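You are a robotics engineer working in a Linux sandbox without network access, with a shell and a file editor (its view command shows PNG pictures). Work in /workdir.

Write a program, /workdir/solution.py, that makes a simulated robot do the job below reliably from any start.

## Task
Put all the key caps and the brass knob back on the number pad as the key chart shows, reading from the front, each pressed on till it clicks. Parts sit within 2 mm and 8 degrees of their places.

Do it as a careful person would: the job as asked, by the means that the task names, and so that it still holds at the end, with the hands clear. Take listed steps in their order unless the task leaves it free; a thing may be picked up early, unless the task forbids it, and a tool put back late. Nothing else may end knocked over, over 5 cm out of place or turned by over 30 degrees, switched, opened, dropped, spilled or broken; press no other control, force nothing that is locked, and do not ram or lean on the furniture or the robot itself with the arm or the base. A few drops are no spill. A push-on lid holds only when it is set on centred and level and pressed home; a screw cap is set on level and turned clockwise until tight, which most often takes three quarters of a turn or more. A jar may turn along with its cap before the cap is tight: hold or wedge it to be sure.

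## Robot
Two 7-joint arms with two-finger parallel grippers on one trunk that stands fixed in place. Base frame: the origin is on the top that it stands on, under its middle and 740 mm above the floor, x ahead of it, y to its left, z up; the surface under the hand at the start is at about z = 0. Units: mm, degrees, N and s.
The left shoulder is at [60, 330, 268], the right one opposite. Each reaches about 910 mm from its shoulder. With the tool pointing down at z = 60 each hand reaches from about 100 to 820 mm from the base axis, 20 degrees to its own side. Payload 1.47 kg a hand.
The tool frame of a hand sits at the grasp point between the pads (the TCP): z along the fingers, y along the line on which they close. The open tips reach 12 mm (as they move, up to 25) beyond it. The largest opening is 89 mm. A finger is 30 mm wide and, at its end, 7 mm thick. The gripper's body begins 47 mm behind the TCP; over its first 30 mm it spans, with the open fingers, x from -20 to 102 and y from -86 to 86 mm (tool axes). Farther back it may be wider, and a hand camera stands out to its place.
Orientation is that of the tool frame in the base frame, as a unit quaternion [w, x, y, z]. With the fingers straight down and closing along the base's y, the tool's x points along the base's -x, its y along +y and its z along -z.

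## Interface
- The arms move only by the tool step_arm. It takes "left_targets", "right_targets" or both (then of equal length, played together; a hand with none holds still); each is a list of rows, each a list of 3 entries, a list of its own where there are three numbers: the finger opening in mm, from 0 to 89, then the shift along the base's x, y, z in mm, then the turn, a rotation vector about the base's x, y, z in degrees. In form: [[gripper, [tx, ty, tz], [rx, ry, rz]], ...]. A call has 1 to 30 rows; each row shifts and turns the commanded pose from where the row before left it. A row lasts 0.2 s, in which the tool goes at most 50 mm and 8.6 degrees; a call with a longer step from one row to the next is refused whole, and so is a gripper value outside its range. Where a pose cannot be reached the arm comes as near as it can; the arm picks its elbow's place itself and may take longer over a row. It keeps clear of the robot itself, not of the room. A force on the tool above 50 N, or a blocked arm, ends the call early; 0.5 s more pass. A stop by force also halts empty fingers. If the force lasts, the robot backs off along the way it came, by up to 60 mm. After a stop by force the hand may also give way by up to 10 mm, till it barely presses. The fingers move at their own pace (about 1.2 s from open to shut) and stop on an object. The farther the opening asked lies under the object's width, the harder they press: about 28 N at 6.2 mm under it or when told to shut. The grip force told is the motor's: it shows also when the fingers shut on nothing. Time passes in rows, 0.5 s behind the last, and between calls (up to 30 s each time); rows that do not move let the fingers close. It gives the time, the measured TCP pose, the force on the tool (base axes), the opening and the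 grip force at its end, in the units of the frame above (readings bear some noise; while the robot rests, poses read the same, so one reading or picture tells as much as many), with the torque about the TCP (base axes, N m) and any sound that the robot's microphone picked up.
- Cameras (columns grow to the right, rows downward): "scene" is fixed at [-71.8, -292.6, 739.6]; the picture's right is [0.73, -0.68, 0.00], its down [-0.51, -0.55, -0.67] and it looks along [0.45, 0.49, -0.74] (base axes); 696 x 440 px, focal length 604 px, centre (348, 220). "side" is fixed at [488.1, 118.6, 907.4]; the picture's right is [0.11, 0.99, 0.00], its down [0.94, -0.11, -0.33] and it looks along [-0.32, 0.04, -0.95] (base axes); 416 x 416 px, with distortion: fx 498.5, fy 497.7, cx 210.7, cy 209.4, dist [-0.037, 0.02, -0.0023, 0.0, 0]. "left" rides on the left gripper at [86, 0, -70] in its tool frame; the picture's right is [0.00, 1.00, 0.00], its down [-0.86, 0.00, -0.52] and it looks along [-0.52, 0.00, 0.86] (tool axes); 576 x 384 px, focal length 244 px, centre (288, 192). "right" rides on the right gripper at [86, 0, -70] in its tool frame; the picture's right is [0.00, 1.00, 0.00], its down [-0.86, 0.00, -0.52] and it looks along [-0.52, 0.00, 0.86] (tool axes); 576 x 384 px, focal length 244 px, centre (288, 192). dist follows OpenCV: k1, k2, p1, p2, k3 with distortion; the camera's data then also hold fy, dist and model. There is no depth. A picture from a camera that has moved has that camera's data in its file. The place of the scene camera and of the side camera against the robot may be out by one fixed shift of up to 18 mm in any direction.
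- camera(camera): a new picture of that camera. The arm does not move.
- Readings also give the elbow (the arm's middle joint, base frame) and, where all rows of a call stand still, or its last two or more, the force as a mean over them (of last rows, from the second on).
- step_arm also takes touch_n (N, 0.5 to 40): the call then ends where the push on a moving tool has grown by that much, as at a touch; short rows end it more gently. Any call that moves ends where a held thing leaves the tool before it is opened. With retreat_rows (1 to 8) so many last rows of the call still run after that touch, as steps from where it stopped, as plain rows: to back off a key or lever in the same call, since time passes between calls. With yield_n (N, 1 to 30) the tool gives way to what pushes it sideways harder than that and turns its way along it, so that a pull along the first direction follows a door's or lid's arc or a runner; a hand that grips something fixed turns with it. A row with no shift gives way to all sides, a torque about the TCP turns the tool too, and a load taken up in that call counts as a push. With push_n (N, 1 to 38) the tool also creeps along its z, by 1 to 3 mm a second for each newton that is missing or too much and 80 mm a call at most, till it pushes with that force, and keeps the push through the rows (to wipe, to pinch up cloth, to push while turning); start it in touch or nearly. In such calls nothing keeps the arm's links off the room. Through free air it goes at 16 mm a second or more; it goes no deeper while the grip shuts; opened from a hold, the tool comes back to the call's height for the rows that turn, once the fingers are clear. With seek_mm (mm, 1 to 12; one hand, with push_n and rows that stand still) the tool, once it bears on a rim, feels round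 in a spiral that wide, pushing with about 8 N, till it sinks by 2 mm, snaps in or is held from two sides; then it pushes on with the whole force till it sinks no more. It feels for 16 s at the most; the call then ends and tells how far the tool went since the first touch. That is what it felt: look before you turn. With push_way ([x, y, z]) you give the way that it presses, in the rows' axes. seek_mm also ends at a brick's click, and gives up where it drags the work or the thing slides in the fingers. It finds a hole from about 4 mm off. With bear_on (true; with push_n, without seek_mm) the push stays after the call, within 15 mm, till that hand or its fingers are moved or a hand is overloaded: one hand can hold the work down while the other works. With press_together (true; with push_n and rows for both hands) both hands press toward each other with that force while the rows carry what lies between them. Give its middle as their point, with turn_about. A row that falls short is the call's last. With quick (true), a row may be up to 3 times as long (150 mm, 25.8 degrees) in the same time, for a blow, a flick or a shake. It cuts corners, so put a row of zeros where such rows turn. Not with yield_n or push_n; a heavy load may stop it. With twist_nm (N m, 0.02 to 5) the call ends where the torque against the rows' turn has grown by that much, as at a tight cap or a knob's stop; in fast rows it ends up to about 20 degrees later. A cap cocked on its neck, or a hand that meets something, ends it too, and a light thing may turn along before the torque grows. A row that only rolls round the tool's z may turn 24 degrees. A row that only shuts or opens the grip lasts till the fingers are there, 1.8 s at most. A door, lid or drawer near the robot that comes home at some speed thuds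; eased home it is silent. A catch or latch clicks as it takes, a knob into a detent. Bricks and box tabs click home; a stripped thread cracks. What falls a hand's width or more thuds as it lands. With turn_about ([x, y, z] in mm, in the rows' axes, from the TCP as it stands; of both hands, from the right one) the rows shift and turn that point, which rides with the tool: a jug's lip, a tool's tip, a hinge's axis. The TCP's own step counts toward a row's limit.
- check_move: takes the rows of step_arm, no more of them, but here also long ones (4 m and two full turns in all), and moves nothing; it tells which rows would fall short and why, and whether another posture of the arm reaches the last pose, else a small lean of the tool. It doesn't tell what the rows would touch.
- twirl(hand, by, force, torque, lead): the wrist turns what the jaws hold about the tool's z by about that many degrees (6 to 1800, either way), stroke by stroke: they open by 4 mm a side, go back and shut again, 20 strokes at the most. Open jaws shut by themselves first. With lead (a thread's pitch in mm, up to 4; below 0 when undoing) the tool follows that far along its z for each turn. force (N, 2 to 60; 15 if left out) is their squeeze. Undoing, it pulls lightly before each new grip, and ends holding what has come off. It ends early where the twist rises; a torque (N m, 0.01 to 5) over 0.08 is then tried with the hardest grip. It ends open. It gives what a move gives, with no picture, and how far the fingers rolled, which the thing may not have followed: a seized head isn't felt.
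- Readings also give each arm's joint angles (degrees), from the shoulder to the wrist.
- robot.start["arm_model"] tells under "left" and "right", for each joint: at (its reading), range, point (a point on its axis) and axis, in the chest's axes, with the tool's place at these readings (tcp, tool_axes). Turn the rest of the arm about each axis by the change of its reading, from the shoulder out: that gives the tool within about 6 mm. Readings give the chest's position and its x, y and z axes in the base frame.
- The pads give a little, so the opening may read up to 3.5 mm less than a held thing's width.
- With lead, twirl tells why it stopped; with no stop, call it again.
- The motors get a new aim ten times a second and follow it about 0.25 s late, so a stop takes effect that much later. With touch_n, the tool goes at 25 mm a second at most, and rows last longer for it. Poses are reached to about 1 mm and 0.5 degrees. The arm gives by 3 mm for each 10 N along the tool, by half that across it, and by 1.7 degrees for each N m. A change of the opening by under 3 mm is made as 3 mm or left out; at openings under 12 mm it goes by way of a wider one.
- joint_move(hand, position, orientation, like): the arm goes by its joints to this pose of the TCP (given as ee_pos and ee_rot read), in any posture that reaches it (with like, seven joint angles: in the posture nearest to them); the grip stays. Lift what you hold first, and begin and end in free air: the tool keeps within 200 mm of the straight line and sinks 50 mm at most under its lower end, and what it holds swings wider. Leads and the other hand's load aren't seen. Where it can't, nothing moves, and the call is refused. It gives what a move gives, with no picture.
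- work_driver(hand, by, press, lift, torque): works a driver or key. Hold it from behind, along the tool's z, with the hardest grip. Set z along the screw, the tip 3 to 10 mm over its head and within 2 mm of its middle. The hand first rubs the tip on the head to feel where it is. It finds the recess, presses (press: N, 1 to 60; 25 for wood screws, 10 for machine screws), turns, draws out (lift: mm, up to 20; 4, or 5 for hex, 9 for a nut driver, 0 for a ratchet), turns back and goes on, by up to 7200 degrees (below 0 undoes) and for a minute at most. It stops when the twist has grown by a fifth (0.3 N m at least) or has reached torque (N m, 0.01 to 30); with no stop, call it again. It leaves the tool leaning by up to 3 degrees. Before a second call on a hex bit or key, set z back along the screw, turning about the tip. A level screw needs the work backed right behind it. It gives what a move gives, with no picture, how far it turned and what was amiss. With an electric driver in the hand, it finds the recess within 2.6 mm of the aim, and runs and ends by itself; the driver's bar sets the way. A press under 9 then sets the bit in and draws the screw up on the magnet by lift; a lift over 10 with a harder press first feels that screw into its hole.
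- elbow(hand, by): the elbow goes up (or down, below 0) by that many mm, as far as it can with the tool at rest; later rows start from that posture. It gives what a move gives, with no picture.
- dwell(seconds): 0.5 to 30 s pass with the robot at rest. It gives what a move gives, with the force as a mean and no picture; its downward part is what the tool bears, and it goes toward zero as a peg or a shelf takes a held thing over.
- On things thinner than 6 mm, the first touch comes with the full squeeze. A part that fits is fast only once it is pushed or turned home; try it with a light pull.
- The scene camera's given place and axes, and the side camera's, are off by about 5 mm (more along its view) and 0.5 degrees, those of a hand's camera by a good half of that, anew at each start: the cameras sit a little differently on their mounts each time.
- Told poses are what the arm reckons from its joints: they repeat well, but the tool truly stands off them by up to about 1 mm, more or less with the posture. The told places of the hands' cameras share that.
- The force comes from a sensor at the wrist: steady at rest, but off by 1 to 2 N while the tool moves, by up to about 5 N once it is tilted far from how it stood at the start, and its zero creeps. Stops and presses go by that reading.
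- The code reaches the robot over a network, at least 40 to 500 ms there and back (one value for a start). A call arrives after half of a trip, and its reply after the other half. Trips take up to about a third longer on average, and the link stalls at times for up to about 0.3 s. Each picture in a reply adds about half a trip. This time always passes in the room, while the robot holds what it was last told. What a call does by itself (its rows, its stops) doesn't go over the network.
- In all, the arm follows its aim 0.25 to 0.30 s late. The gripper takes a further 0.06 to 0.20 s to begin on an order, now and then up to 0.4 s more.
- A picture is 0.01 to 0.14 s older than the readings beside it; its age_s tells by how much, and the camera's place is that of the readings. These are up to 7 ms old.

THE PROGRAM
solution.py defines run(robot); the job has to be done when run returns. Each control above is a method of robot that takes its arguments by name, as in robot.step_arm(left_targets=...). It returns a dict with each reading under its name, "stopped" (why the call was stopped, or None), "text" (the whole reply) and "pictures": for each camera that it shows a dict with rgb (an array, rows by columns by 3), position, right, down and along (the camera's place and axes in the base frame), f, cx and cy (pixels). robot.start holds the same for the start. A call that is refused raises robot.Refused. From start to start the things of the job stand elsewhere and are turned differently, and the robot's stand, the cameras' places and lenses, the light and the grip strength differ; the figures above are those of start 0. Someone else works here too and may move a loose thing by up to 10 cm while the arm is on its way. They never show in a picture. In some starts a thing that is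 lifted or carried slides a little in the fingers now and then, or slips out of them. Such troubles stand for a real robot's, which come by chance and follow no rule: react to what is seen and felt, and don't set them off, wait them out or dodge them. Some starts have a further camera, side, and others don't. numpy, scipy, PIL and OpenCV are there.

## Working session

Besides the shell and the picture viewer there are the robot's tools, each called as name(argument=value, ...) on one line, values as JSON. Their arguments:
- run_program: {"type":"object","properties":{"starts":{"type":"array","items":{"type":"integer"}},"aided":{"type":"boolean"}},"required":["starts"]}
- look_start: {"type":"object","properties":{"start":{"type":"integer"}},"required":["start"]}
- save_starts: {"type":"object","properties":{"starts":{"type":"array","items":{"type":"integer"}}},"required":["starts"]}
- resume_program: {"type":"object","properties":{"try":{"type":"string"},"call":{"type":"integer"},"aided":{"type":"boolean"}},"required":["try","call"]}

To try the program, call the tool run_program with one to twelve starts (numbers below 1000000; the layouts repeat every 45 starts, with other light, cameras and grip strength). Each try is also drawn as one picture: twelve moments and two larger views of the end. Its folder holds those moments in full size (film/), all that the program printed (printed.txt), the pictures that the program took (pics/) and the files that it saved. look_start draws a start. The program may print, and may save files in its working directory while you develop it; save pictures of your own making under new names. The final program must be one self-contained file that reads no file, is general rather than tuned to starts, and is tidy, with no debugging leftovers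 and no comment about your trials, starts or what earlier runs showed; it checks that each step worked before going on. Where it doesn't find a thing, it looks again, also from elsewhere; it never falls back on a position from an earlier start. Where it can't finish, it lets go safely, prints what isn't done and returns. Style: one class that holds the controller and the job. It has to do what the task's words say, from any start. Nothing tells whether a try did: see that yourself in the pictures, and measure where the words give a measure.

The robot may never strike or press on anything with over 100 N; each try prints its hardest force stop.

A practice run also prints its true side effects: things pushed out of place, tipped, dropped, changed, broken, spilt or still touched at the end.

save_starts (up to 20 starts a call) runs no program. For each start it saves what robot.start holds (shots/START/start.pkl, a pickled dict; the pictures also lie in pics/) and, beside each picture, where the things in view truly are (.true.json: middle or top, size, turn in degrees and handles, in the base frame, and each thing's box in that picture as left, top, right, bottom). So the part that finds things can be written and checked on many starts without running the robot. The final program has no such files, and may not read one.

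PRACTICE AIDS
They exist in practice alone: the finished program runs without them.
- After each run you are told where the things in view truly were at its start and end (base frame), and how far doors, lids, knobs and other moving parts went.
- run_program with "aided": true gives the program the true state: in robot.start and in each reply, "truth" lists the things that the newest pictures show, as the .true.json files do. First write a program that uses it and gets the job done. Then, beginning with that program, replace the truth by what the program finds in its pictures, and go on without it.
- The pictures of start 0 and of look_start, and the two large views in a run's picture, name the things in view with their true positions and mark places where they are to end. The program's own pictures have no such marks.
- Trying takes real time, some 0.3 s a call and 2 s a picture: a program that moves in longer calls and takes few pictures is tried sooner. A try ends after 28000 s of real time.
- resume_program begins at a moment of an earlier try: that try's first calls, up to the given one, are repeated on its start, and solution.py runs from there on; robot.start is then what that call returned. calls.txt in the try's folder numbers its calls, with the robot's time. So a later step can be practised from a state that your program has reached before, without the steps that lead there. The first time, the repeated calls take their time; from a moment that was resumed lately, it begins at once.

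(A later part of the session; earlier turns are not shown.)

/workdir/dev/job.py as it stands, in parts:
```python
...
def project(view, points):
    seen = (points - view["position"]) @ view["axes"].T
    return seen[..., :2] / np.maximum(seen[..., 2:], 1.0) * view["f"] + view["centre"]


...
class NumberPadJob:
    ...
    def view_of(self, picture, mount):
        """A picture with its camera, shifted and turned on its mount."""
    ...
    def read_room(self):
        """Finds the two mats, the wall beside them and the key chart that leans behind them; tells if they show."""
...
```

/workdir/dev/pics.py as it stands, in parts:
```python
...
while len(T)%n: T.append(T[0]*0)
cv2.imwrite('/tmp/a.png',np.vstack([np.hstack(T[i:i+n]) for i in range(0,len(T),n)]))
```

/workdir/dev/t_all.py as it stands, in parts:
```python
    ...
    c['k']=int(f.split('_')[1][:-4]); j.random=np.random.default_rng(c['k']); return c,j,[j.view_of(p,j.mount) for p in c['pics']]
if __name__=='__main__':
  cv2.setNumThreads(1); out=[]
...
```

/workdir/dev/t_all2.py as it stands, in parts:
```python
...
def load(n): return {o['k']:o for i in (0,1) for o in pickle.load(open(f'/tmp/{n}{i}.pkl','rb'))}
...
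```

run_program(starts=[1036,1037,1038,1039,1040,1041,1042,1043,1044,1045,1046,1047])

```text
start 1036: the program ran to its end; ended at 1950 s after 1171 calls; force stops 0; side effects: none; picture: runs/040_start1036/film.png
truly, at the start (base frame, mm): brass knob middle [227.0, 149.0, 12.0], turned 94.0 degrees; lock key cap middle [284.0, 574.0, 10.0], turned -106.0 degrees; divide key cap middle [289.0, 200.0, 10.0], turned -92.0 degrees; times key cap middle [341.0, 523.0, 10.0], turned -82.0 degrees; minus key cap middle [355.0, 205.0, 10.0], turned -81.0 degrees; seven key cap middle [293.0, 154.0, 10.0], turned -176.0 degrees; eight key cap middle [359.0, 159.0, 10.0], turned 4.0 degrees; nine key cap middle [335.0, 569.0, 10.0], turned 8.0 degrees; plus key cap middle [204.0, 549.0, 10.0], turned -82.0 degrees; four key cap middle [211.0, 504.0, 10.0], turned -76.0 degrees; five key cap middle [224.0, 195.0, 10.0], turned -76.0 degrees; six key cap middle [276.0, 513.0, 10.0], turned -70.0 degrees; one key cap middle [286.0, 246.0, 10.0], turned -78.0 degrees; two key cap middle [348.0, 477.0, 10.0], turned -90.0 degrees; three key cap middle [345.0, 268.0, 10.0], turned 3.0 degrees; enter key cap middle [220.0, 241.0, 10.0], turned -86.0 degrees
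truly, at the end (base frame, mm): brass knob middle [334.0, 322.0, 30.0], turned -21.0 degrees; lock key cap middle [284.0, 574.0, 10.0], turned -106.0 degrees; divide key cap middle [304.0, 358.0, 31.0], turned -86.0 degrees; times key cap middle [305.0, 339.0, 31.0], turned -86.0 degrees; minus key cap middle [307.0, 320.0, 31.0], turned -86.0 degrees; seven key cap middle [284.0, 376.0, 31.0], turned -86.0 degrees; eight key cap middle [285.0, 357.0, 31.0], turned -86.0 degrees; nine key cap middle [335.0, 569.0, 10.0], turned 8.0 degrees; plus key cap middle [204.0, 549.0, 10.0], turned -82.0 degrees; four key cap middle [265.0, 374.0, 31.0], turned -86.0 degrees; five key cap middle [266.0, 355.0, 31.0], turned -85.0 degrees; six key cap middle [267.0, 336.0, 31.0], turned -87.0 degrees; one key cap middle [246.0, 373.0, 31.0], turned -87.0 degrees; two key cap middle [247.0, 354.0, 31.0], turned -85.0 degrees; three key cap middle [248.0, 335.0, 31.0], turned -85.0 degrees; enter key cap middle [240.0, 315.0, 31.0], turned -88.0 degrees
seven: it does not lie as it was seen
Not put back: lock, nine, plus

start 1037: the program ran to its end; ended at 1133 s after 828 calls; force stops 0; side effects: none; picture: runs/040_start1037/film.png
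truly, at the start (base frame, mm): brass knob middle [234.0, 212.0, 12.0], turned 96.0 degrees; lock key cap middle [210.0, 642.0, 10.0], turned -85.0 degrees; divide key cap middle [295.0, 264.0, 10.0], turned -90.0 degrees; times key cap middle [286.0, 614.0, 10.0], turned -75.0 degrees; minus key cap middle [361.0, 271.0, 10.0], turned -79.0 degrees; seven key cap middle [300.0, 218.0, 10.0], turned -174.0 degrees; eight key cap middle [366.0, 225.0, 10.0], turned 6.0 degrees; nine key cap middle [286.0, 681.0, 10.0], turned 154.0 degrees; plus key cap middle [146.0, 625.0, 10.0], turned -75.0 degrees; four key cap middle [158.0, 581.0, 10.0], turned -69.0 degrees; five key cap middle [230.0, 257.0, 10.0], turned -74.0 degrees; six key cap middle [234.0, 611.0, 10.0], turned -123.0 degrees; one key cap middle [290.0, 310.0, 10.0], turned -76.0 degrees; two key cap middle [297.0, 569.0, 10.0], turned -83.0 degrees; three key cap middle [356.0, 317.0, 10.0], turned -96.0 degrees; enter key cap middle [225.0, 303.0, 10.0], turned -84.0 degrees
truly, at the end (base frame, mm): brass knob middle [336.0, 387.0, 30.0], turned 161.0 degrees; lock key cap middle [304.0, 441.0, 31.0], turned -84.0 degrees; divide key cap middle [306.0, 422.0, 31.0], turned -84.0 degrees; times key cap middle [308.0, 403.0, 31.0], turned -83.0 degrees; minus key cap middle [310.0, 384.0, 31.0], turned -84.0 degrees; seven key cap middle [285.0, 439.0, 31.0], turned -85.0 degrees; eight key cap middle [287.0, 420.0, 31.0], turned -85.0 degrees; nine key cap middle [289.0, 401.0, 31.0], turned -84.0 degrees; plus key cap middle [281.0, 381.0, 31.0], turned -84.0 degrees; four key cap middle [266.0, 437.0, 31.0], turned -84.0 degrees; five key cap middle [268.0, 418.0, 31.0], turned -84.0 degrees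; six key cap middle [270.0, 399.0, 31.0], turned -86.0 degrees; one key cap middle [247.0, 435.0, 31.0], turned -84.0 degrees; two key cap middle [249.0, 416.0, 31.0], turned -84.0 degrees; three key cap middle [251.0, 397.0, 31.0], turned -84.0 degrees; enter key cap middle [243.0, 377.0, 31.0], turned -85.0 degrees
All the key caps and the knob are on the pad, and each has clicked.

start 1038: the program ran to its end; ended at 1145 s after 732 calls; force stops 0; side effects: none; picture: runs/040_start1038/film.png
truly, at the start (base frame, mm): brass knob middle [271.0, -29.0, 12.0], turned 90.0 degrees; lock key cap middle [299.0, 375.0, 10.0], turned 46.0 degrees; divide key cap middle [334.0, 26.0, 10.0], turned -8.0 degrees; times key cap middle [384.0, 335.0, 10.0], turned -77.0 degrees; minus key cap middle [403.0, 17.0, 10.0], turned -85.0 degrees; seven key cap middle [337.0, -29.0, 10.0], turned -180.0 degrees; eight key cap middle [403.0, -29.0, 10.0], turned 0.0 degrees; nine key cap middle [378.0, 389.0, 10.0], turned 100.0 degrees; plus key cap middle [245.0, 350.0, 10.0], turned -77.0 degrees; four key cap middle [255.0, 305.0, 10.0], turned -71.0 degrees; five key cap middle [271.0, 17.0, 10.0], turned -80.0 degrees; six key cap middle [320.0, 320.0, 10.0], turned -65.0 degrees; one key cap middle [324.0, 63.0, 10.0], turned -140.0 degrees; two key cap middle [395.0, 290.0, 10.0], turned -85.0 degrees; three key cap middle [403.0, 63.0, 10.0], turned -102.0 degrees; enter key cap middle [271.0, 63.0, 10.0], turned -90.0 degrees
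truly, at the end (base frame, mm): brass knob middle [390.0, 135.0, 30.0], turned 120.0 degrees; lock key cap middle [363.0, 192.0, 31.0], turned -90.0 degrees; divide key cap middle [363.0, 173.0, 31.0], turned -90.0 degrees; times key cap middle [363.0, 154.0, 31.0], turned -90.0 degrees; minus key cap middle [363.0, 135.0, 31.0], turned -90.0 degrees; seven key cap middle [344.0, 192.0, 31.0], turned -90.0 degrees; eight key cap middle [344.0, 173.0, 31.0], turned -89.0 degrees; nine key cap middle [344.0, 154.0, 31.0], turned -89.0 degrees; plus key cap middle [335.0, 135.0, 31.0], turned -90.0 degrees; four key cap middle [325.0, 192.0, 31.0], turned -90.0 degrees; five key cap middle [325.0, 173.0, 31.0], turned -90.0 degrees; six key cap middle [325.0, 154.0, 31.0], turned -89.0 degrees; one key cap middle [306.0, 192.0, 31.0], turned -90.0 degrees; two key cap middle [306.0, 173.0, 31.0], turned -90.0 degrees; three key cap middle [306.0, 154.0, 31.0], turned -91.0 degrees; enter key cap middle [297.0, 135.0, 31.0], turned -90.0 degrees
times: it does not lie as it was seen
All the key caps and the knob are on the pad, and each has clicked.

start 1039: the program ran to its end; ended at 1061 s after 782 calls; force stops 0; side effects: none; picture: runs/040_start1039/film.png
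truly, at the start (base frame, mm): brass knob middle [268.0, 82.0, 12.0], turned 95.0 degrees; lock key cap middle [245.0, 477.0, 10.0], turned -90.0 degrees; divide key cap middle [330.0, 133.0, 10.0], turned -91.0 degrees; times key cap middle [318.0, 443.0, 10.0], turned -80.0 degrees; minus key cap middle [396.0, 139.0, 10.0], turned -80.0 degrees; seven key cap middle [334.0, 87.0, 10.0], turned -175.0 degrees; eight key cap middle [399.0, 93.0, 10.0], turned 5.0 degrees; nine key cap middle [314.0, 503.0, 10.0], turned 167.0 degrees; plus key cap middle [180.0, 465.0, 10.0], turned -80.0 degrees; four key cap middle [188.0, 420.0, 10.0], turned -74.0 degrees; five key cap middle [264.0, 128.0, 10.0], turned -75.0 degrees; six key cap middle [253.0, 431.0, 10.0], turned -68.0 degrees; one key cap middle [326.0, 179.0, 10.0], turned -77.0 degrees; two key cap middle [326.0, 397.0, 10.0], turned -88.0 degrees; three key cap middle [379.0, 197.0, 10.0], turned -84.0 degrees; enter key cap middle [268.0, 185.0, 10.0], turned 115.0 degrees
truly, at the end (base frame, mm): brass knob middle [373.0, 256.0, 30.0], turned 100.0 degrees; lock key cap middle [342.0, 311.0, 31.0], turned -85.0 degrees; divide key cap middle [343.0, 292.0, 31.0], turned -85.0 degrees; times key cap middle [345.0, 273.0, 31.0], turned -84.0 degrees; minus key cap middle [346.0, 254.0, 31.0], turned -87.0 degrees; seven key cap middle [323.0, 309.0, 31.0], turned -85.0 degrees; eight key cap middle [324.0, 290.0, 31.0], turned -85.0 degrees; nine key cap middle [326.0, 271.0, 31.0], turned -85.0 degrees; plus key cap middle [318.0, 251.0, 31.0], turned -85.0 degrees; four key cap middle [304.0, 307.0, 31.0], turned -85.0 degrees; five key cap middle [305.0, 288.0, 31.0], turned -86.0 degrees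; six key cap middle [307.0, 269.0, 31.0], turned -86.0 degrees; one key cap middle [285.0, 306.0, 31.0], turned -84.0 degrees; two key cap middle [286.0, 287.0, 31.0], turned -85.0 degrees; three key cap middle [288.0, 268.0, 31.0], turned -88.0 degrees; enter key cap middle [280.0, 248.0, 31.0], turned -86.0 degrees
seven: it is no longer where it was seen
All the key caps and the knob are on the pad, and each has clicked.

start 1040: the program ran to its end; ended at 1250 s after 856 calls; force stops 0; side effects: none; picture: runs/040_start1040/film.png
truly, at the start (base frame, mm): brass knob middle [264.0, -14.0, 12.0], turned 94.0 degrees; lock key cap middle [244.0, 384.0, 10.0], turned -83.0 degrees; divide key cap middle [327.0, 37.0, 10.0], turned -92.0 degrees; times key cap middle [321.0, 360.0, 10.0], turned -73.0 degrees; minus key cap middle [393.0, 42.0, 10.0], turned -81.0 degrees; seven key cap middle [330.0, -9.0, 10.0], turned -176.0 degrees; eight key cap middle [396.0, -4.0, 10.0], turned 4.0 degrees; nine key cap middle [308.0, 404.0, 10.0], turned 17.0 degrees; plus key cap middle [181.0, 365.0, 10.0], turned -73.0 degrees; four key cap middle [195.0, 321.0, 10.0], turned -67.0 degrees; five key cap middle [269.0, 39.0, 10.0], turned 131.0 degrees; six key cap middle [258.0, 340.0, 10.0], turned -61.0 degrees; one key cap middle [323.0, 83.0, 10.0], turned -78.0 degrees; two key cap middle [319.0, 297.0, 10.0], turned -155.0 degrees; three key cap middle [389.0, 88.0, 10.0], turned -98.0 degrees; enter key cap middle [247.0, 82.0, 10.0], turned 59.0 degrees
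truly, at the end (base frame, mm): brass knob middle [371.0, 159.0, 30.0], turned 128.0 degrees; lock key cap middle [340.0, 214.0, 31.0], turned -87.0 degrees; divide key cap middle [342.0, 195.0, 31.0], turned -86.0 degrees; times key cap middle [343.0, 176.0, 31.0], turned -85.0 degrees; minus key cap middle [344.0, 157.0, 31.0], turned -86.0 degrees; seven key cap middle [321.0, 212.0, 31.0], turned -86.0 degrees; eight key cap middle [323.0, 193.0, 31.0], turned -85.0 degrees; nine key cap middle [324.0, 174.0, 31.0], turned -87.0 degrees; plus key cap middle [316.0, 155.0, 31.0], turned -86.0 degrees; four key cap middle [302.0, 211.0, 31.0], turned -86.0 degrees; five key cap middle [304.0, 192.0, 31.0], turned -86.0 degrees; six key cap middle [305.0, 173.0, 31.0], turned -85.0 degrees; one key cap middle [283.0, 209.0, 31.0], turned -86.0 degrees; two key cap middle [285.0, 190.0, 31.0], turned -88.0 degrees; three key cap middle [286.0, 171.0, 31.0], turned -86.0 degrees; enter key cap middle [278.0, 152.0, 31.0], turned -83.0 degrees
All the key caps and the knob are on the pad, and each has clicked.

start 1041: the program ran to its end; ended at 1226 s after 857 calls; force stops 0; side effects: none; picture: runs/040_start1041/film.png
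truly, at the start (base frame, mm): brass knob middle [230.0, 52.0, 12.0], turned 90.0 degrees; lock key cap middle [255.0, 472.0, 10.0], turned -83.0 degrees; divide key cap middle [296.0, 98.0, 10.0], turned -96.0 degrees; times key cap middle [331.0, 447.0, 10.0], turned -73.0 degrees; minus key cap middle [363.0, 90.0, 10.0], turned 15.0 degrees; seven key cap middle [310.0, 40.0, 10.0], turned -129.0 degrees; eight key cap middle [362.0, 53.0, 10.0], turned 0.0 degrees; nine key cap middle [318.0, 492.0, 10.0], turned 17.0 degrees; plus key cap middle [208.0, 450.0, 10.0], turned -62.0 degrees; four key cap middle [205.0, 409.0, 10.0], turned -67.0 degrees; five key cap middle [230.0, 98.0, 10.0], turned -80.0 degrees; six key cap middle [268.0, 428.0, 10.0], turned -61.0 degrees; one key cap middle [303.0, 141.0, 10.0], turned 67.0 degrees; two key cap middle [345.0, 403.0, 10.0], turned -81.0 degrees; three key cap middle [361.0, 145.0, 10.0], turned -102.0 degrees; enter key cap middle [229.0, 144.0, 10.0], turned -90.0 degrees
truly, at the end (base frame, mm): brass knob middle [347.0, 216.0, 30.0], turned -179.0 degrees; lock key cap middle [320.0, 273.0, 31.0], turned -90.0 degrees; divide key cap middle [320.0, 254.0, 31.0], turned -90.0 degrees; times key cap middle [320.0, 235.0, 31.0], turned -90.0 degrees; minus key cap middle [320.0, 216.0, 31.0], turned -90.0 degrees; seven key cap middle [301.0, 273.0, 31.0], turned -90.0 degrees; eight key cap middle [301.0, 254.0, 31.0], turned -90.0 degrees; nine key cap middle [301.0, 235.0, 31.0], turned -91.0 degrees; plus key cap middle [292.0, 216.0, 31.0], turned -92.0 degrees; four key cap middle [282.0, 273.0, 31.0], turned -90.0 degrees; five key cap middle [282.0, 254.0, 31.0], turned -91.0 degrees; six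 key cap middle [282.0, 235.0, 31.0], turned -88.0 degrees; one key cap middle [263.0, 273.0, 31.0], turned -90.0 degrees; two key cap middle [263.0, 254.0, 31.0], turned -86.0 degrees; three key cap middle [263.0, 235.0, 31.0], turned -89.0 degrees; enter key cap middle [254.0, 216.0, 31.0], turned -90.0 degrees
lock: nothing was felt below the fingers
knob: it is no longer where it was seen
knob: it is no longer where it was seen
All the key caps and the knob are on the pad, and each has clicked.

start 1042: the program ran to its end; ended at 1688 s after 1001 calls; force stops 0; side effects: none; picture: runs/040_start1042/film.png
truly, at the start (base frame, mm): brass knob middle [237.0, 13.0, 12.0], turned 92.0 degrees; lock key cap middle [288.0, 414.0, 10.0], turned -107.0 degrees; divide key cap middle [301.0, 61.0, 10.0], turned -94.0 degrees; times key cap middle [348.0, 360.0, 10.0], turned -97.0 degrees; minus key cap middle [367.0, 64.0, 10.0], turned -83.0 degrees; seven key cap middle [303.0, 16.0, 10.0], turned -178.0 degrees; eight key cap middle [359.0, 30.0, 10.0], turned 82.0 degrees; nine key cap middle [354.0, 406.0, 10.0], turned -7.0 degrees; plus key cap middle [223.0, 422.0, 10.0], turned -97.0 degrees; four key cap middle [217.0, 376.0, 10.0], turned -91.0 degrees; five key cap middle [235.0, 59.0, 10.0], turned -78.0 degrees; six key cap middle [283.0, 368.0, 10.0], turned -85.0 degrees; one key cap middle [299.0, 107.0, 10.0], turned -80.0 degrees; two key cap middle [342.0, 314.0, 10.0], turned -105.0 degrees; three key cap middle [365.0, 110.0, 10.0], turned -100.0 degrees; enter key cap middle [233.0, 105.0, 10.0], turned -88.0 degrees
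truly, at the end (base frame, mm): brass knob middle [350.0, 182.0, 30.0], turned 154.0 degrees; lock key cap middle [321.0, 238.0, 31.0], turned -87.0 degrees; divide key cap middle [322.0, 219.0, 31.0], turned -88.0 degrees; times key cap middle [323.0, 200.0, 31.0], turned -88.0 degrees; minus key cap middle [323.0, 181.0, 31.0], turned -89.0 degrees; seven key cap middle [302.0, 237.0, 31.0], turned -88.0 degrees; eight key cap middle [303.0, 218.0, 31.0], turned -88.0 degrees; nine key cap middle [304.0, 199.0, 31.0], turned -88.0 degrees; plus key cap middle [295.0, 179.0, 31.0], turned -88.0 degrees; four key cap middle [283.0, 236.0, 31.0], turned -88.0 degrees; five key cap middle [284.0, 217.0, 31.0], turned -88.0 degrees; six key cap middle [285.0, 198.0, 31.0], turned -87.0 degrees; one key cap middle [264.0, 235.0, 31.0], turned -89.0 degrees; two key cap middle [265.0, 216.0, 31.0], turned -90.0 degrees; three key cap middle [265.0, 197.0, 31.0], turned -87.0 degrees; enter key cap middle [257.0, 178.0, 31.0], turned -87.0 degrees
seven: it is no longer where it was seen
lock: it is no longer where it was seen
All the key caps and the knob are on the pad, and each has clicked.

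start 1043: the program ran to its end; ended at 1037 s after 730 calls; force stops 0; side effects: none; picture: runs/040_start1043/film.png
truly, at the start (base frame, mm): brass knob middle [234.0, 191.0, 12.0], turned 96.0 degrees; lock key cap middle [214.0, 609.0, 10.0], turned -72.0 degrees; divide key cap middle [295.0, 243.0, 10.0], turned -90.0 degrees; times key cap middle [294.0, 600.0, 10.0], turned -62.0 degrees; minus key cap middle [360.0, 250.0, 10.0], turned -79.0 degrees; seven key cap middle [300.0, 198.0, 10.0], turned -174.0 degrees; eight key cap middle [351.0, 208.0, 10.0], turned -29.0 degrees; nine key cap middle [272.0, 641.0, 10.0], turned 28.0 degrees; plus key cap middle [156.0, 578.0, 10.0], turned -62.0 degrees; four key cap middle [178.0, 537.0, 10.0], turned -56.0 degrees; five key cap middle [242.0, 224.0, 10.0], turned -167.0 degrees; six key cap middle [236.0, 569.0, 10.0], turned -50.0 degrees; one key cap middle [290.0, 289.0, 10.0], turned -76.0 degrees; two key cap middle [309.0, 534.0, 10.0], turned -167.0 degrees; three key cap middle [356.0, 296.0, 10.0], turned -96.0 degrees; enter key cap middle [224.0, 282.0, 10.0], turned -84.0 degrees
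truly, at the end (base frame, mm): brass knob middle [335.0, 367.0, 30.0], turned -48.0 degrees; lock key cap middle [302.0, 421.0, 31.0], turned -84.0 degrees; divide key cap middle [304.0, 402.0, 31.0], turned -83.0 degrees; times key cap middle [306.0, 383.0, 31.0], turned -84.0 degrees; minus key cap middle [308.0, 364.0, 31.0], turned -84.0 degrees; seven key cap middle [283.0, 419.0, 31.0], turned -84.0 degrees; eight key cap middle [285.0, 400.0, 31.0], turned -84.0 degrees; nine key cap middle [287.0, 381.0, 31.0], turned -83.0 degrees; plus key cap middle [280.0, 361.0, 31.0], turned -84.0 degrees; four key cap middle [264.0, 417.0, 31.0], turned -84.0 degrees; five key cap middle [266.0, 398.0, 31.0], turned -84.0 degrees; six key cap middle [268.0, 379.0, 31.0], turned -84.0 degrees; one key cap middle [245.0, 415.0, 31.0], turned -85.0 degrees; two key cap middle [247.0, 396.0, 31.0], turned -84.0 degrees; three key cap middle [249.0, 377.0, 31.0], turned -84.0 degrees; enter key cap middle [242.0, 357.0, 31.0], turned -83.0 degrees
times: nothing was felt below the fingers
All the key caps and the knob are on the pad, and each has clicked.

start 1044: the program ran to its end; ended at 936 s after 654 calls; force stops 0; side effects: none; picture: runs/040_start1044/film.png
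truly, at the start (base frame, mm): brass knob middle [243.0, 298.0, 12.0], turned 96.0 degrees; lock key cap middle [170.0, 694.0, 10.0], turned -79.0 degrees; divide key cap middle [304.0, 350.0, 10.0], turned -90.0 degrees; times key cap middle [248.0, 675.0, 10.0], turned -69.0 degrees; minus key cap middle [370.0, 357.0, 10.0], turned -79.0 degrees; seven key cap middle [308.0, 304.0, 10.0], turned -174.0 degrees; eight key cap middle [374.0, 311.0, 10.0], turned 6.0 degrees; nine key cap middle [216.0, 702.0, 10.0], turned 128.0 degrees; plus key cap middle [98.0, 654.0, 10.0], turned 99.0 degrees; four key cap middle [125.0, 627.0, 10.0], turned -63.0 degrees; five key cap middle [238.0, 344.0, 10.0], turned -74.0 degrees; six key cap middle [187.0, 651.0, 10.0], turned -57.0 degrees; one key cap middle [299.0, 396.0, 10.0], turned -76.0 degrees; two key cap middle [248.0, 637.0, 10.0], turned -120.0 degrees; three key cap middle [345.0, 414.0, 10.0], turned 107.0 degrees; enter key cap middle [225.0, 392.0, 10.0], turned -28.0 degrees
truly, at the end (base frame, mm): brass knob middle [353.0, 474.0, 30.0], turned 159.0 degrees; lock key cap middle [322.0, 529.0, 31.0], turned -86.0 degrees; divide key cap middle [323.0, 510.0, 31.0], turned -86.0 degrees; times key cap middle [325.0, 491.0, 31.0], turned -86.0 degrees; minus key cap middle [326.0, 472.0, 31.0], turned -86.0 degrees; seven key cap middle [303.0, 527.0, 31.0], turned -86.0 degrees; eight key cap middle [304.0, 508.0, 31.0], turned -83.0 degrees; nine key cap middle [306.0, 489.0, 31.0], turned -86.0 degrees; plus key cap middle [298.0, 470.0, 31.0], turned -87.0 degrees; four key cap middle [284.0, 526.0, 31.0], turned -85.0 degrees; five key cap middle [285.0, 507.0, 31.0], turned -86.0 degrees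; six key cap middle [287.0, 488.0, 31.0], turned -85.0 degrees; one key cap middle [265.0, 524.0, 31.0], turned -86.0 degrees; two key cap middle [266.0, 505.0, 31.0], turned -86.0 degrees; three key cap middle [268.0, 486.0, 31.0], turned -86.0 degrees; enter key cap middle [260.0, 467.0, 31.0], turned -86.0 degrees
All the key caps and the knob are on the pad, and each has clicked.

start 1045: the program ran to its end; ended at 1054 s after 746 calls; force stops 0; side effects: none; picture: runs/040_start1045/film.png
truly, at the start (base frame, mm): brass knob middle [271.0, -19.0, 12.0], turned 86.0 degrees; lock key cap middle [298.0, 393.0, 10.0], turned -107.0 degrees; divide key cap middle [340.0, 23.0, 10.0], turned -100.0 degrees; times key cap middle [358.0, 339.0, 10.0], turned -97.0 degrees; minus key cap middle [406.0, 19.0, 10.0], turned -89.0 degrees; seven key cap middle [330.0, -35.0, 10.0], turned 69.0 degrees; eight key cap middle [417.0, -33.0, 10.0], turned -132.0 degrees; nine key cap middle [364.0, 385.0, 10.0], turned -7.0 degrees; plus key cap middle [250.0, 399.0, 10.0], turned 151.0 degrees; four key cap middle [227.0, 356.0, 10.0], turned -91.0 degrees; five key cap middle [287.0, 25.0, 10.0], turned -83.0 degrees; six key cap middle [292.0, 347.0, 10.0], turned -85.0 degrees; one key cap middle [343.0, 69.0, 10.0], turned -86.0 degrees; two key cap middle [352.0, 293.0, 10.0], turned -105.0 degrees; three key cap middle [409.0, 65.0, 10.0], turned -106.0 degrees; enter key cap middle [277.0, 73.0, 10.0], turned -94.0 degrees
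truly, at the end (base frame, mm): brass knob middle [401.0, 137.0, 30.0], turned 113.0 degrees; lock key cap middle [377.0, 196.0, 31.0], turned -94.0 degrees; divide key cap middle [376.0, 177.0, 31.0], turned -94.0 degrees; times key cap middle [375.0, 158.0, 31.0], turned -94.0 degrees; minus key cap middle [374.0, 139.0, 31.0], turned -93.0 degrees; seven key cap middle [358.0, 197.0, 31.0], turned -94.0 degrees; eight key cap middle [357.0, 178.0, 31.0], turned -93.0 degrees; nine key cap middle [356.0, 159.0, 31.0], turned -94.0 degrees; plus key cap middle [345.0, 140.0, 31.0], turned -95.0 degrees; four key cap middle [339.0, 198.0, 31.0], turned -94.0 degrees; five key cap middle [338.0, 179.0, 31.0], turned -94.0 degrees; six key cap middle [337.0, 160.0, 31.0], turned -93.0 degrees; one key cap middle [320.0, 199.0, 31.0], turned -90.0 degrees; two key cap middle [319.0, 180.0, 31.0], turned -94.0 degrees; three key cap middle [318.0, 161.0, 31.0], turned -94.0 degrees; enter key cap middle [307.0, 143.0, 31.0], turned -93.0 degrees
plus: the fingers shut on nothing
All the key caps and the knob are on the pad, and each has clicked.

start 1046: the program ran to its end; ended at 991 s after 742 calls; force stops 0; side effects: none; picture: runs/040_start1046/film.png
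truly, at the start (base frame, mm): brass knob middle [231.0, 280.0, 12.0], turned 96.0 degrees; lock key cap middle [170.0, 676.0, 10.0], turned -75.0 degrees; divide key cap middle [292.0, 332.0, 10.0], turned -90.0 degrees; times key cap middle [236.0, 672.0, 10.0], turned -156.0 degrees; minus key cap middle [358.0, 339.0, 10.0], turned -79.0 degrees; seven key cap middle [276.0, 291.0, 10.0], turned 66.0 degrees; eight key cap middle [363.0, 293.0, 10.0], turned 6.0 degrees; nine key cap middle [213.0, 709.0, 10.0], turned 161.0 degrees; plus key cap middle [110.0, 648.0, 10.0], turned -65.0 degrees; four key cap middle [130.0, 607.0, 10.0], turned -59.0 degrees; five key cap middle [227.0, 326.0, 10.0], turned -74.0 degrees; six key cap middle [189.0, 634.0, 10.0], turned -53.0 degrees; one key cap middle [288.0, 378.0, 10.0], turned -76.0 degrees; two key cap middle [248.0, 631.0, 10.0], turned 105.0 degrees; three key cap middle [353.0, 384.0, 10.0], turned -96.0 degrees; enter key cap middle [222.0, 371.0, 10.0], turned -84.0 degrees
truly, at the end (base frame, mm): brass knob middle [334.0, 455.0, 30.0], turned 160.0 degrees; lock key cap middle [302.0, 509.0, 31.0], turned -85.0 degrees; divide key cap middle [304.0, 490.0, 31.0], turned -85.0 degrees; times key cap middle [305.0, 471.0, 31.0], turned -85.0 degrees; minus key cap middle [307.0, 452.0, 31.0], turned -84.0 degrees; seven key cap middle [283.0, 508.0, 31.0], turned -85.0 degrees; eight key cap middle [285.0, 489.0, 31.0], turned -84.0 degrees; nine key cap middle [286.0, 470.0, 31.0], turned -85.0 degrees; plus key cap middle [279.0, 450.0, 31.0], turned -85.0 degrees; four key cap middle [264.0, 506.0, 31.0], turned -85.0 degrees; five key cap middle [266.0, 487.0, 31.0], turned -85.0 degrees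; six key cap middle [267.0, 468.0, 31.0], turned -84.0 degrees; one key cap middle [245.0, 504.0, 31.0], turned -85.0 degrees; two key cap middle [247.0, 485.0, 31.0], turned -85.0 degrees; three key cap middle [248.0, 466.0, 31.0], turned -84.0 degrees; enter key cap middle [241.0, 446.0, 31.0], turned -85.0 degrees
four: it has shifted in the fingers
All the key caps and the knob are on the pad, and each has clicked.

start 1047: the program ran to its end; ended at 1242 s after 872 calls; force stops 0; side effects: none; picture: runs/040_start1047/film.png
truly, at the start (base frame, mm): brass knob middle [236.0, 59.0, 12.0], turned 93.0 degrees; lock key cap middle [250.0, 456.0, 10.0], turned -89.0 degrees; divide key cap middle [300.0, 109.0, 10.0], turned -93.0 degrees; times key cap middle [324.0, 423.0, 10.0], turned -79.0 degrees; minus key cap middle [366.0, 112.0, 10.0], turned -82.0 degrees; seven key cap middle [291.0, 48.0, 10.0], turned -30.0 degrees; eight key cap middle [368.0, 66.0, 10.0], turned 3.0 degrees; nine key cap middle [318.0, 459.0, 10.0], turned 81.0 degrees; plus key cap middle [186.0, 443.0, 10.0], turned -79.0 degrees; four key cap middle [194.0, 398.0, 10.0], turned -73.0 degrees; five key cap middle [234.0, 105.0, 10.0], turned -77.0 degrees; six key cap middle [259.0, 410.0, 10.0], turned -67.0 degrees; one key cap middle [297.0, 155.0, 10.0], turned -79.0 degrees; two key cap middle [333.0, 378.0, 10.0], turned -87.0 degrees; three key cap middle [363.0, 158.0, 10.0], turned -99.0 degrees; enter key cap middle [232.0, 151.0, 10.0], turned -87.0 degrees
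truly, at the end (base frame, mm): brass knob middle [347.0, 230.0, 30.0], turned 127.0 degrees; lock key cap middle [317.0, 285.0, 31.0], turned -86.0 degrees; divide key cap middle [318.0, 266.0, 31.0], turned -87.0 degrees; times key cap middle [319.0, 247.0, 31.0], turned -86.0 degrees; minus key cap middle [320.0, 228.0, 31.0], turned -86.0 degrees; seven key cap middle [298.0, 284.0, 31.0], turned -87.0 degrees; eight key cap middle [299.0, 265.0, 31.0], turned -89.0 degrees; nine key cap middle [300.0, 246.0, 31.0], turned -88.0 degrees; plus key cap middle [291.0, 227.0, 31.0], turned -87.0 degrees; four key cap middle [279.0, 283.0, 31.0], turned -86.0 degrees; five key cap middle [280.0, 264.0, 31.0], turned -86.0 degrees; six key cap middle [281.0, 245.0, 31.0], turned -86.0 degrees; one key cap middle [260.0, 282.0, 31.0], turned -90.0 degrees; two key cap middle [261.0, 263.0, 31.0], turned -87.0 degrees; three key cap middle [262.0, 244.0, 31.0], turned -88.0 degrees; enter key cap middle [253.0, 224.0, 31.0], turned -87.0 degrees
nine: it is no longer where it was seen
All the key caps and the knob are on the pad, and each has clicked.
```

```bash
cd /workdir; sed -n '/def mat_outlines/,/def read_legends/p' dev/job.py; sed -n '/def find_pad/,/def measure_pad/p' dev/job.py | head -48; python - <<'E'
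import glob,json,os
for r in ('1036',):
    d=f'runs/040_start{r}'
    fs=sorted(glob.glob(d+'/pics/*_left.json'),key=lambda f:int(os.path.basename(f).split('_')[0]))
    print(r,' '.join(f"{os.path.basename(f).split('_')[0]}:{','.join(str(int(round(x/10))) for x in json.load(open(f))['position'])}" for f in fs[:24]))
E
ls runs/040_start1036/pics | head; ls runs | grep -E "start(1|46|91|136)$"; cat dev/t_wall.py
```

```text
    def mat_outlines(self, view):
        """The green mats' outlines on the desk."""
        red, green, blue = cv2.split(cv2.GaussianBlur(view["rgb"], (0, 0), 1))
        teal = (green > 1.22 * red + 3) & (blue > red + 0.25 * (green - red)) & (green > blue)
        teal = cv2.morphologyEx(teal.astype(np.uint8), cv2.MORPH_OPEN, np.ones((3, 3)))
        outlines = []
        for contour in cv2.findContours(teal, cv2.RETR_EXTERNAL, cv2.CHAIN_APPROX_NONE)[0]:
            hull = cv2.convexHull(unproject(view, contour[:, 0] + 0.5, MAT_TOP)[:, :2].astype(np.float32))[:, 0]
            if len(contour) > 40 and 3000 < cv2.contourArea(hull) < 36000:
                outlines.append(hull)
        return outlines

    def edge_beyond(self, view, points, yaw, overhang, reach):
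        """The nearest long straight edge on the desk beyond the points: its normal and its offset."""
        image = np.log(cv2.GaussianBlur(view["rgb"], (0, 0), 0.8) + 8)
        edges = []
        for angle in yaw + np.arange(-20, 21):
            normal, along = heading(angle), heading(angle + 90)
            offsets = (points @ normal).max() + np.arange(0, reach, 2.0)
            span = np.linspace((points @ along).min() - overhang, (points @ along).max() + overhang, 80)
            grid = offsets[:, None, None] * normal + span[:, None] * along
            strip = sample(view, image, np.dstack([grid, np.zeros(grid.shape[:2])]))
            steps = strip[4:] - strip[:-4]
            visible = np.isfinite(steps[..., 0]).sum(1) > 20
            contrast = np.zeros(len(steps))
            contrast[visible] = np.linalg.norm(np.nanmedian(steps[visible], 1), axis=1)
            peaks = np.nonzero((contrast[1:-1] >= contrast[:-2]) & (contrast[1:-1] > contrast[2:]))[0] + 1
            edges += [(contrast[i], 2 * i, normal, offsets[i + 2]) for i in peaks if contrast[i] > 0.15]
        if not edges:
            return heading(yaw), (points @ heading(yaw)).max() + 25
        clear = min(0.45, 0.5 * max(edge[0] for edge in edges))
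        nearest = min(edge[1] for edge in edges if edge[0] > clear)
        return max((edge for edge in edges if edge[1] < nearest + 16), key=lambda edge: edge[0])[2:]

    def read_room(self):
        """Finds the two mats, the wall beside them and the key chart that leans behind them; tells if they show."""
        view = self.view_of(self.overview, self.mount)
        mats = sorted(self.mat_outlines(view), key=lambda outline: -outline[:, 1].mean())
        if len(mats) < 2:
            return False
        self.mats = mats[:2]
        wall, wall_offset = self.edge_beyond(view, mats[0], 90, 40, 200)
        ahead = np.degrees(np.arctan2(wall[1], wall[0])) - 90
        chart, chart_offset = self.edge_beyond(view, np.vstack(self.mats), ahead, -30, 150)
        self.ahead = ahead
        self.walls[1:] = [(np.r_[wall, 0], wall_offset - 10), (np.r_[0.866 * chart, -0.5], 0.866 * (chart_offset - 5))]
        return True

    def find_mats(self):
        """Reads the room from where the hand starts or, failing that, from farther back."""
        for _ in range(4):
            if self.read_room():
                return
            self.approach(self.aim + (-25, -25, 15))
            self.overview = self.snapshot()
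        raise Setback("the mats were not found")

    def widen_mats(self, view):
        """Adds what the view shows of the mats to their outlines."""
        for outline in self.mat_outlines(view):
            for index, mat in enumerate(self.mats):
                joined = cv2.convexHull(np.vstack([mat, outline]))[:, 0]
                if cv2.contourArea(joined) < 36000 and cv2.intersectConvexConvex(mat, outline)[0] > 500:
                    self.mats[index] = joined

    def read_tint(self, view):
        """Takes the light's colour from the grey desk around the mats."""
        rims = []
        for mat in self.mats:
            corners = cv2.boxPoints(cv2.minAreaRect(mat))
            rim = np.linspace(corners, np.roll(corners, 1, 0), 25).reshape(-1, 2)
            rims.append(rim + 0.12 * (rim - corners.mean(0)))
        rims = np.array(rims)
        colours = sample(view, view["rgb"], np.dstack([rims, np.zeros(rims.shape[:2])])).reshape(-1, 3)
        colours = colours[colours.mean(1) > 30]
        self.tint *= np.median(colours / colours.mean(1, keepdims=True), 0)

    # ---------------------------------------------------------------- finding the parts

    def read_legends(self):
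    def find_pad(self):
        middle = np.mean([outline.mean(0) for outline in self.mats], 0)
        for offset in [(0, 0), (50, 0), (-50, 0), (0, 50), (0, -50)]:
            if self.face(middle + offset):
                self.pad = self.match_stems(self.look())
                if self.pad is not None:
                    return
        raise Setback("the number pad was not found")

    def calibrate(self):
        """Finds how the camera sits on the hand, from a touch on a stem and views of the stems."""
        seats = np.array(list(SEATS.values()))
        middle = self.on_pad(SEATS["five"], STEM_TOP)
        sights, rises = [], []
        for yaw in self.pad[3] + np.array([0, 90, 180, 270]):
            high, low = np.r_[middle[:2], 150], np.r_[middle[:2] + 25 * heading(yaw), 72]
            cost, posture = self.plan(facing(yaw), high, low, middle + 24 * UP)
            if cost > 3:
                continue
            self.travel(high, facing(yaw), posture)
            pictures = [self.snapshot()]
            self.slide(low)
            pictures.append(self.snapshot())
            self.approach(middle + 30 * UP)
            rises.append(self.feel_down(12) - tip_reach(0) - STEM_TOP)
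            self.rise()
            for picture in pictures:
                view = self.view_of(picture, self.mount)
                spots, pad = self.red_spots(view), self.match_stems(view)
                if pad is not None:
                    stems = self.on_pad(seats, STEM_MIDDLE, pad)
                    gaps = np.linalg.norm(unproject(view, spots, STEM_MIDDLE)[:, None] - stems, axis=2)
                    near = gaps.min(1) < 6
                    sights.append((picture, spots[near], seats[gaps.argmin(1)[near]]))
        if len(rises) < 2 or len(sights) < 3:
            raise Setback("the pad could not be measured")
        rise = np.median(rises)

        def misfit(guess):
            mount, pad = guess[:6], np.r_[guess[6:8], rise, guess[8]]
            misses = [project(self.view_of(picture, mount), self.on_pad(places, STEM_MIDDLE, pad)) - spots
                      for picture, spots, places in sights]
            return np.r_[np.vstack(misses).ravel(), mount[:3] / 5, mount[3:] * 2]

        fit = least_squares(misfit, np.r_[self.mount, self.pad[[0, 1, 3]]], loss="soft_l1", f_scale=0.5)
        self.mount, self.pad = fit.x[:6], np.r_[fit.x[6:8], rise, fit.x[8]]
        self.read_room()
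        for picture, _, _ in sights:
1036 000:27,48,42 007:25,36,18 018:18,35,22 020:21,35,14 029:27,27,22 031:27,29,14 040:35,36,22 042:33,36,14 056:26,44,22 058:26,42,14 066:30,24,17 079:19,39,18 092:30,37,18 098:31,55,28 110:24,51,17 114:36,28,17 126:39,55,17 133:25,19,17 138:20,20,16 147:20,20,10 171:22,34,15 179:24,35,15 187:27,19,16 195:27,19,10
000_left.json
000_left.png
000_right.json
000_right.png
000_scene.json
000_scene.png
000_side.json
000_side.png
007_left.json
007_left.png
002_start1
006_start1
026_start46
029_start1
034_start136
from falls import *
import job,re; job.print=lambda *a:0
for d in sorted(glob.glob('/workdir/runs/'+sys.argv[1]+'*')):
    try: st=pickle.load(open(d+'/states.pkl','rb')); s0=pickle.load(open(d+'/start.pkl','rb'))
    except OSError: continue
    class R: start=s0
    j=NumberPadJob(R); j.__dict__.update(pickle.loads(st[max(st)]))
    rows=[(int(m[0]),[float(x)+.5*np.sign(float(x)) for x in m[1].split()]) for m in re.findall(r'(\d+) (?:joint|step_) .* q \[(.*?)\]',open(d+'/log.txt').read())][2:]
    q=np.array([r[1] for r in rows]); _,_,_,_,rots,sh=j.forward(q); L=j.ball_link
    B=np.einsum("nbij,bj->nbi", rots[:, L], j.ball_centre) + sh[:, L]; n,o=j.walls[1]; c=o-B@n-j.ball_radius; out=[]
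    for l in range(2,7):
        cc=np.where(L==l,c,999); a,b=np.unravel_index(cc.argmin(),cc.shape)
        if cc[a,b]<16: out.append(f"L{l}:{cc[a,b]:.0f}@{rows[a][0]} x{B[a,b,0]:.0f} z{B[a,b,2]:.0f} b{(j.ball_centre[b]-j.pivots[0]).round().astype(int).tolist()} n{(n@rots[a,l]).round(1).tolist()}")
    print(d[14:],'wall %.0f pad %.1f d %.0f'%(np.degrees(np.arctan2(-n[0],n[1])),j.pad[3],o+10-n@j.pad[:3]),' | '.join(out).replace(', ',','))
```

View /workdir/runs/040_start1036/film.png

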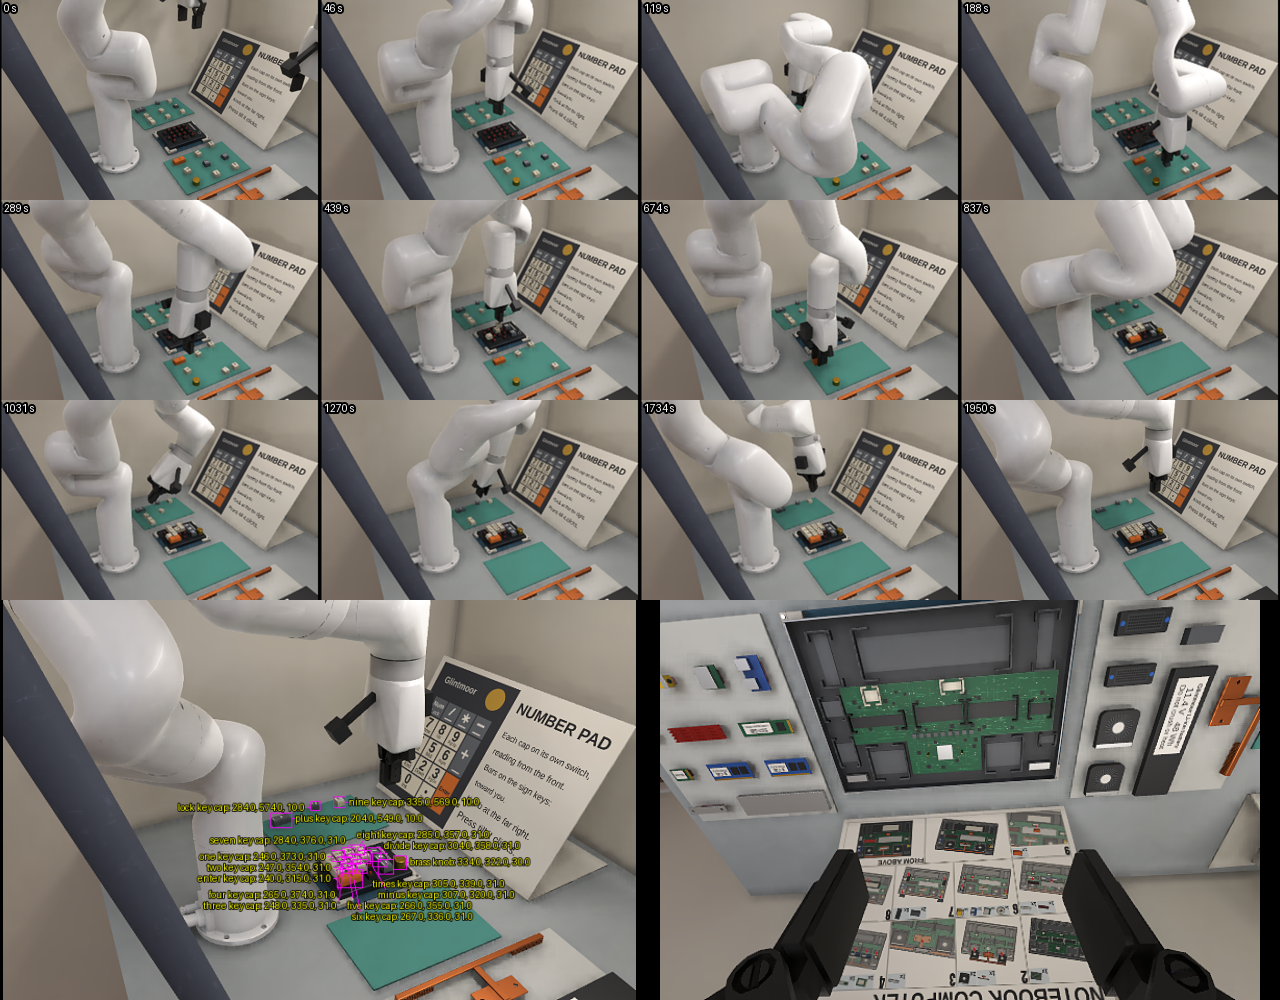

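save_starts(starts=[1036])

```text
shots/1036: start.pkl, pics/000_scene.true.json, pics/000_right.true.json, pics/000_left.true.json, pics/000_side.true.json
```

```bash
cd /workdir/dev && cat t_room.py; ls ../shots | wc -l; cat > t_room2.py <<'E'
import sys,glob,pickle,cv2,numpy as np
from job import *
def load(s):
    f=glob.glob(f'/workdir/shots/{s}/start.pkl')+glob.glob(f'/workdir/runs/*_start{s}/start.pkl')
    class F: start=pickle.load(open(f[0],'rb'))
    j=NumberPadJob(F); j.walls=[None]; return j
def draw(j,s):
    v=j.view_of(j.overview,j.mount); im=np.ascontiguousarray(j.overview['rgb'][...,::-1]).astype(np.uint8)
    for (n,o),k in zip(j.walls[1:],(10,5)):
        l=np.linalg.norm(n[:2]); n2=n[:2]/l; o=o/l+k; a=np.array([-n2[1],n2[0]]); c=j.mats[0].mean(0)@a
        P=np.array([np.r_[o*n2+t*a,0] for t in c+np.arange(-200,201,20)])
        for p in project(v,P): cv2.circle(im,tuple(int(x) for x in p),1,(0,0,255),-1)
    for m in j.mats: cv2.polylines(im,[project(v,np.c_[m,np.full(len(m),4)]).astype(np.int32)],True,(0,255,255))
    cv2.putText(im,str(s),(3,14),0,0.5,(0,255,255)); return im
if __name__=='__main__':
    T=[]
    for s in sys.argv[1:]:
        j=load(s); print(s,j.read_room(),j.walls[1:],[round(j.walls[1][1]+10-(j.mats[0]@j.walls[1][0][:2]).max())]); T.append(draw(j,s))
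    while len(T)%2: T.append(T[0]*0)
    cv2.imwrite('/tmp/a.png',np.vstack([np.hstack(T[i:i+2]) for i in range(0,len(T),2)]))
E
python t_room2.py 1036 1 136 46
```

```text
import sys; sys.path.insert(0,'/workdir/dev')
from job import *
import pickle,time
from desk import desk
class Fake:
    def __init__(s,i): s.start=pickle.load(open(f'/workdir/shots/{i}/start.pkl','rb'))
for i in range(48):
    j=NumberPadJob(Fake(i)); j.walls.append((np.array([0,-1.,0]),250)); R,t=desk(i)
    j.read_room(j.view_of(j.state['pictures']['left'],j.mount))
    (n,d),(m,e)=j.walls[1:]; c=R@[330,500]+t; wy=500+d-n[:2]@c; c=R@[450,200]+t; cx=450+e/.866-m[:2]@c/.866
    mid=np.mean([o.mean(0) for o in j.mats],0); log=[]
    def tr(p,r,q): t0=time.time(); log.append((len(j.route(q)),q.astype(int).tolist(),round(time.time()-t0,1)))
    j.travel=tr
    try: j.face(mid)
    except Setback as ex: log.append(ex)
    print(i,'wall %.0f %.1f chart %.0f %.1f'%(wy,np.degrees(np.arcsin(n[:2]@R[:,0])),cx,np.degrees(np.arcsin(m[:2]@R[:,1]/.866))),((mid-t)@R).astype(int),np.array(j.clearances(j.joints[None])).ravel().astype(int),log)
49
1036 True [(array([-0.1391731 ,  0.99026807,  0.        ]), np.float64(530.0813453979355)), (array([ 0.85954497,  0.10553885, -0.5       ]), np.float64(436.2426048503279))] [6]
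1 True [(array([-0.08715574,  0.9961947 ,  0.        ]), np.float64(636.2205453537312)), (array([ 0.85954497,  0.10553885, -0.5       ]), np.float64(436.56085433772927))] [86]
136 True [(array([-0.08715574,  0.9961947 ,  0.        ]), np.float64(637.6475568363547)), (array([ 0.85954497,  0.10553885, -0.5       ]), np.float64(439.3171394122923))] [86]
46 True [(array([-0.06975647,  0.99756405,  0.        ]), np.float64(642.8816246444746)), (array([ 0.85954497,  0.10553885, -0.5       ]), np.float64(433.1929103032725))] [86]
```

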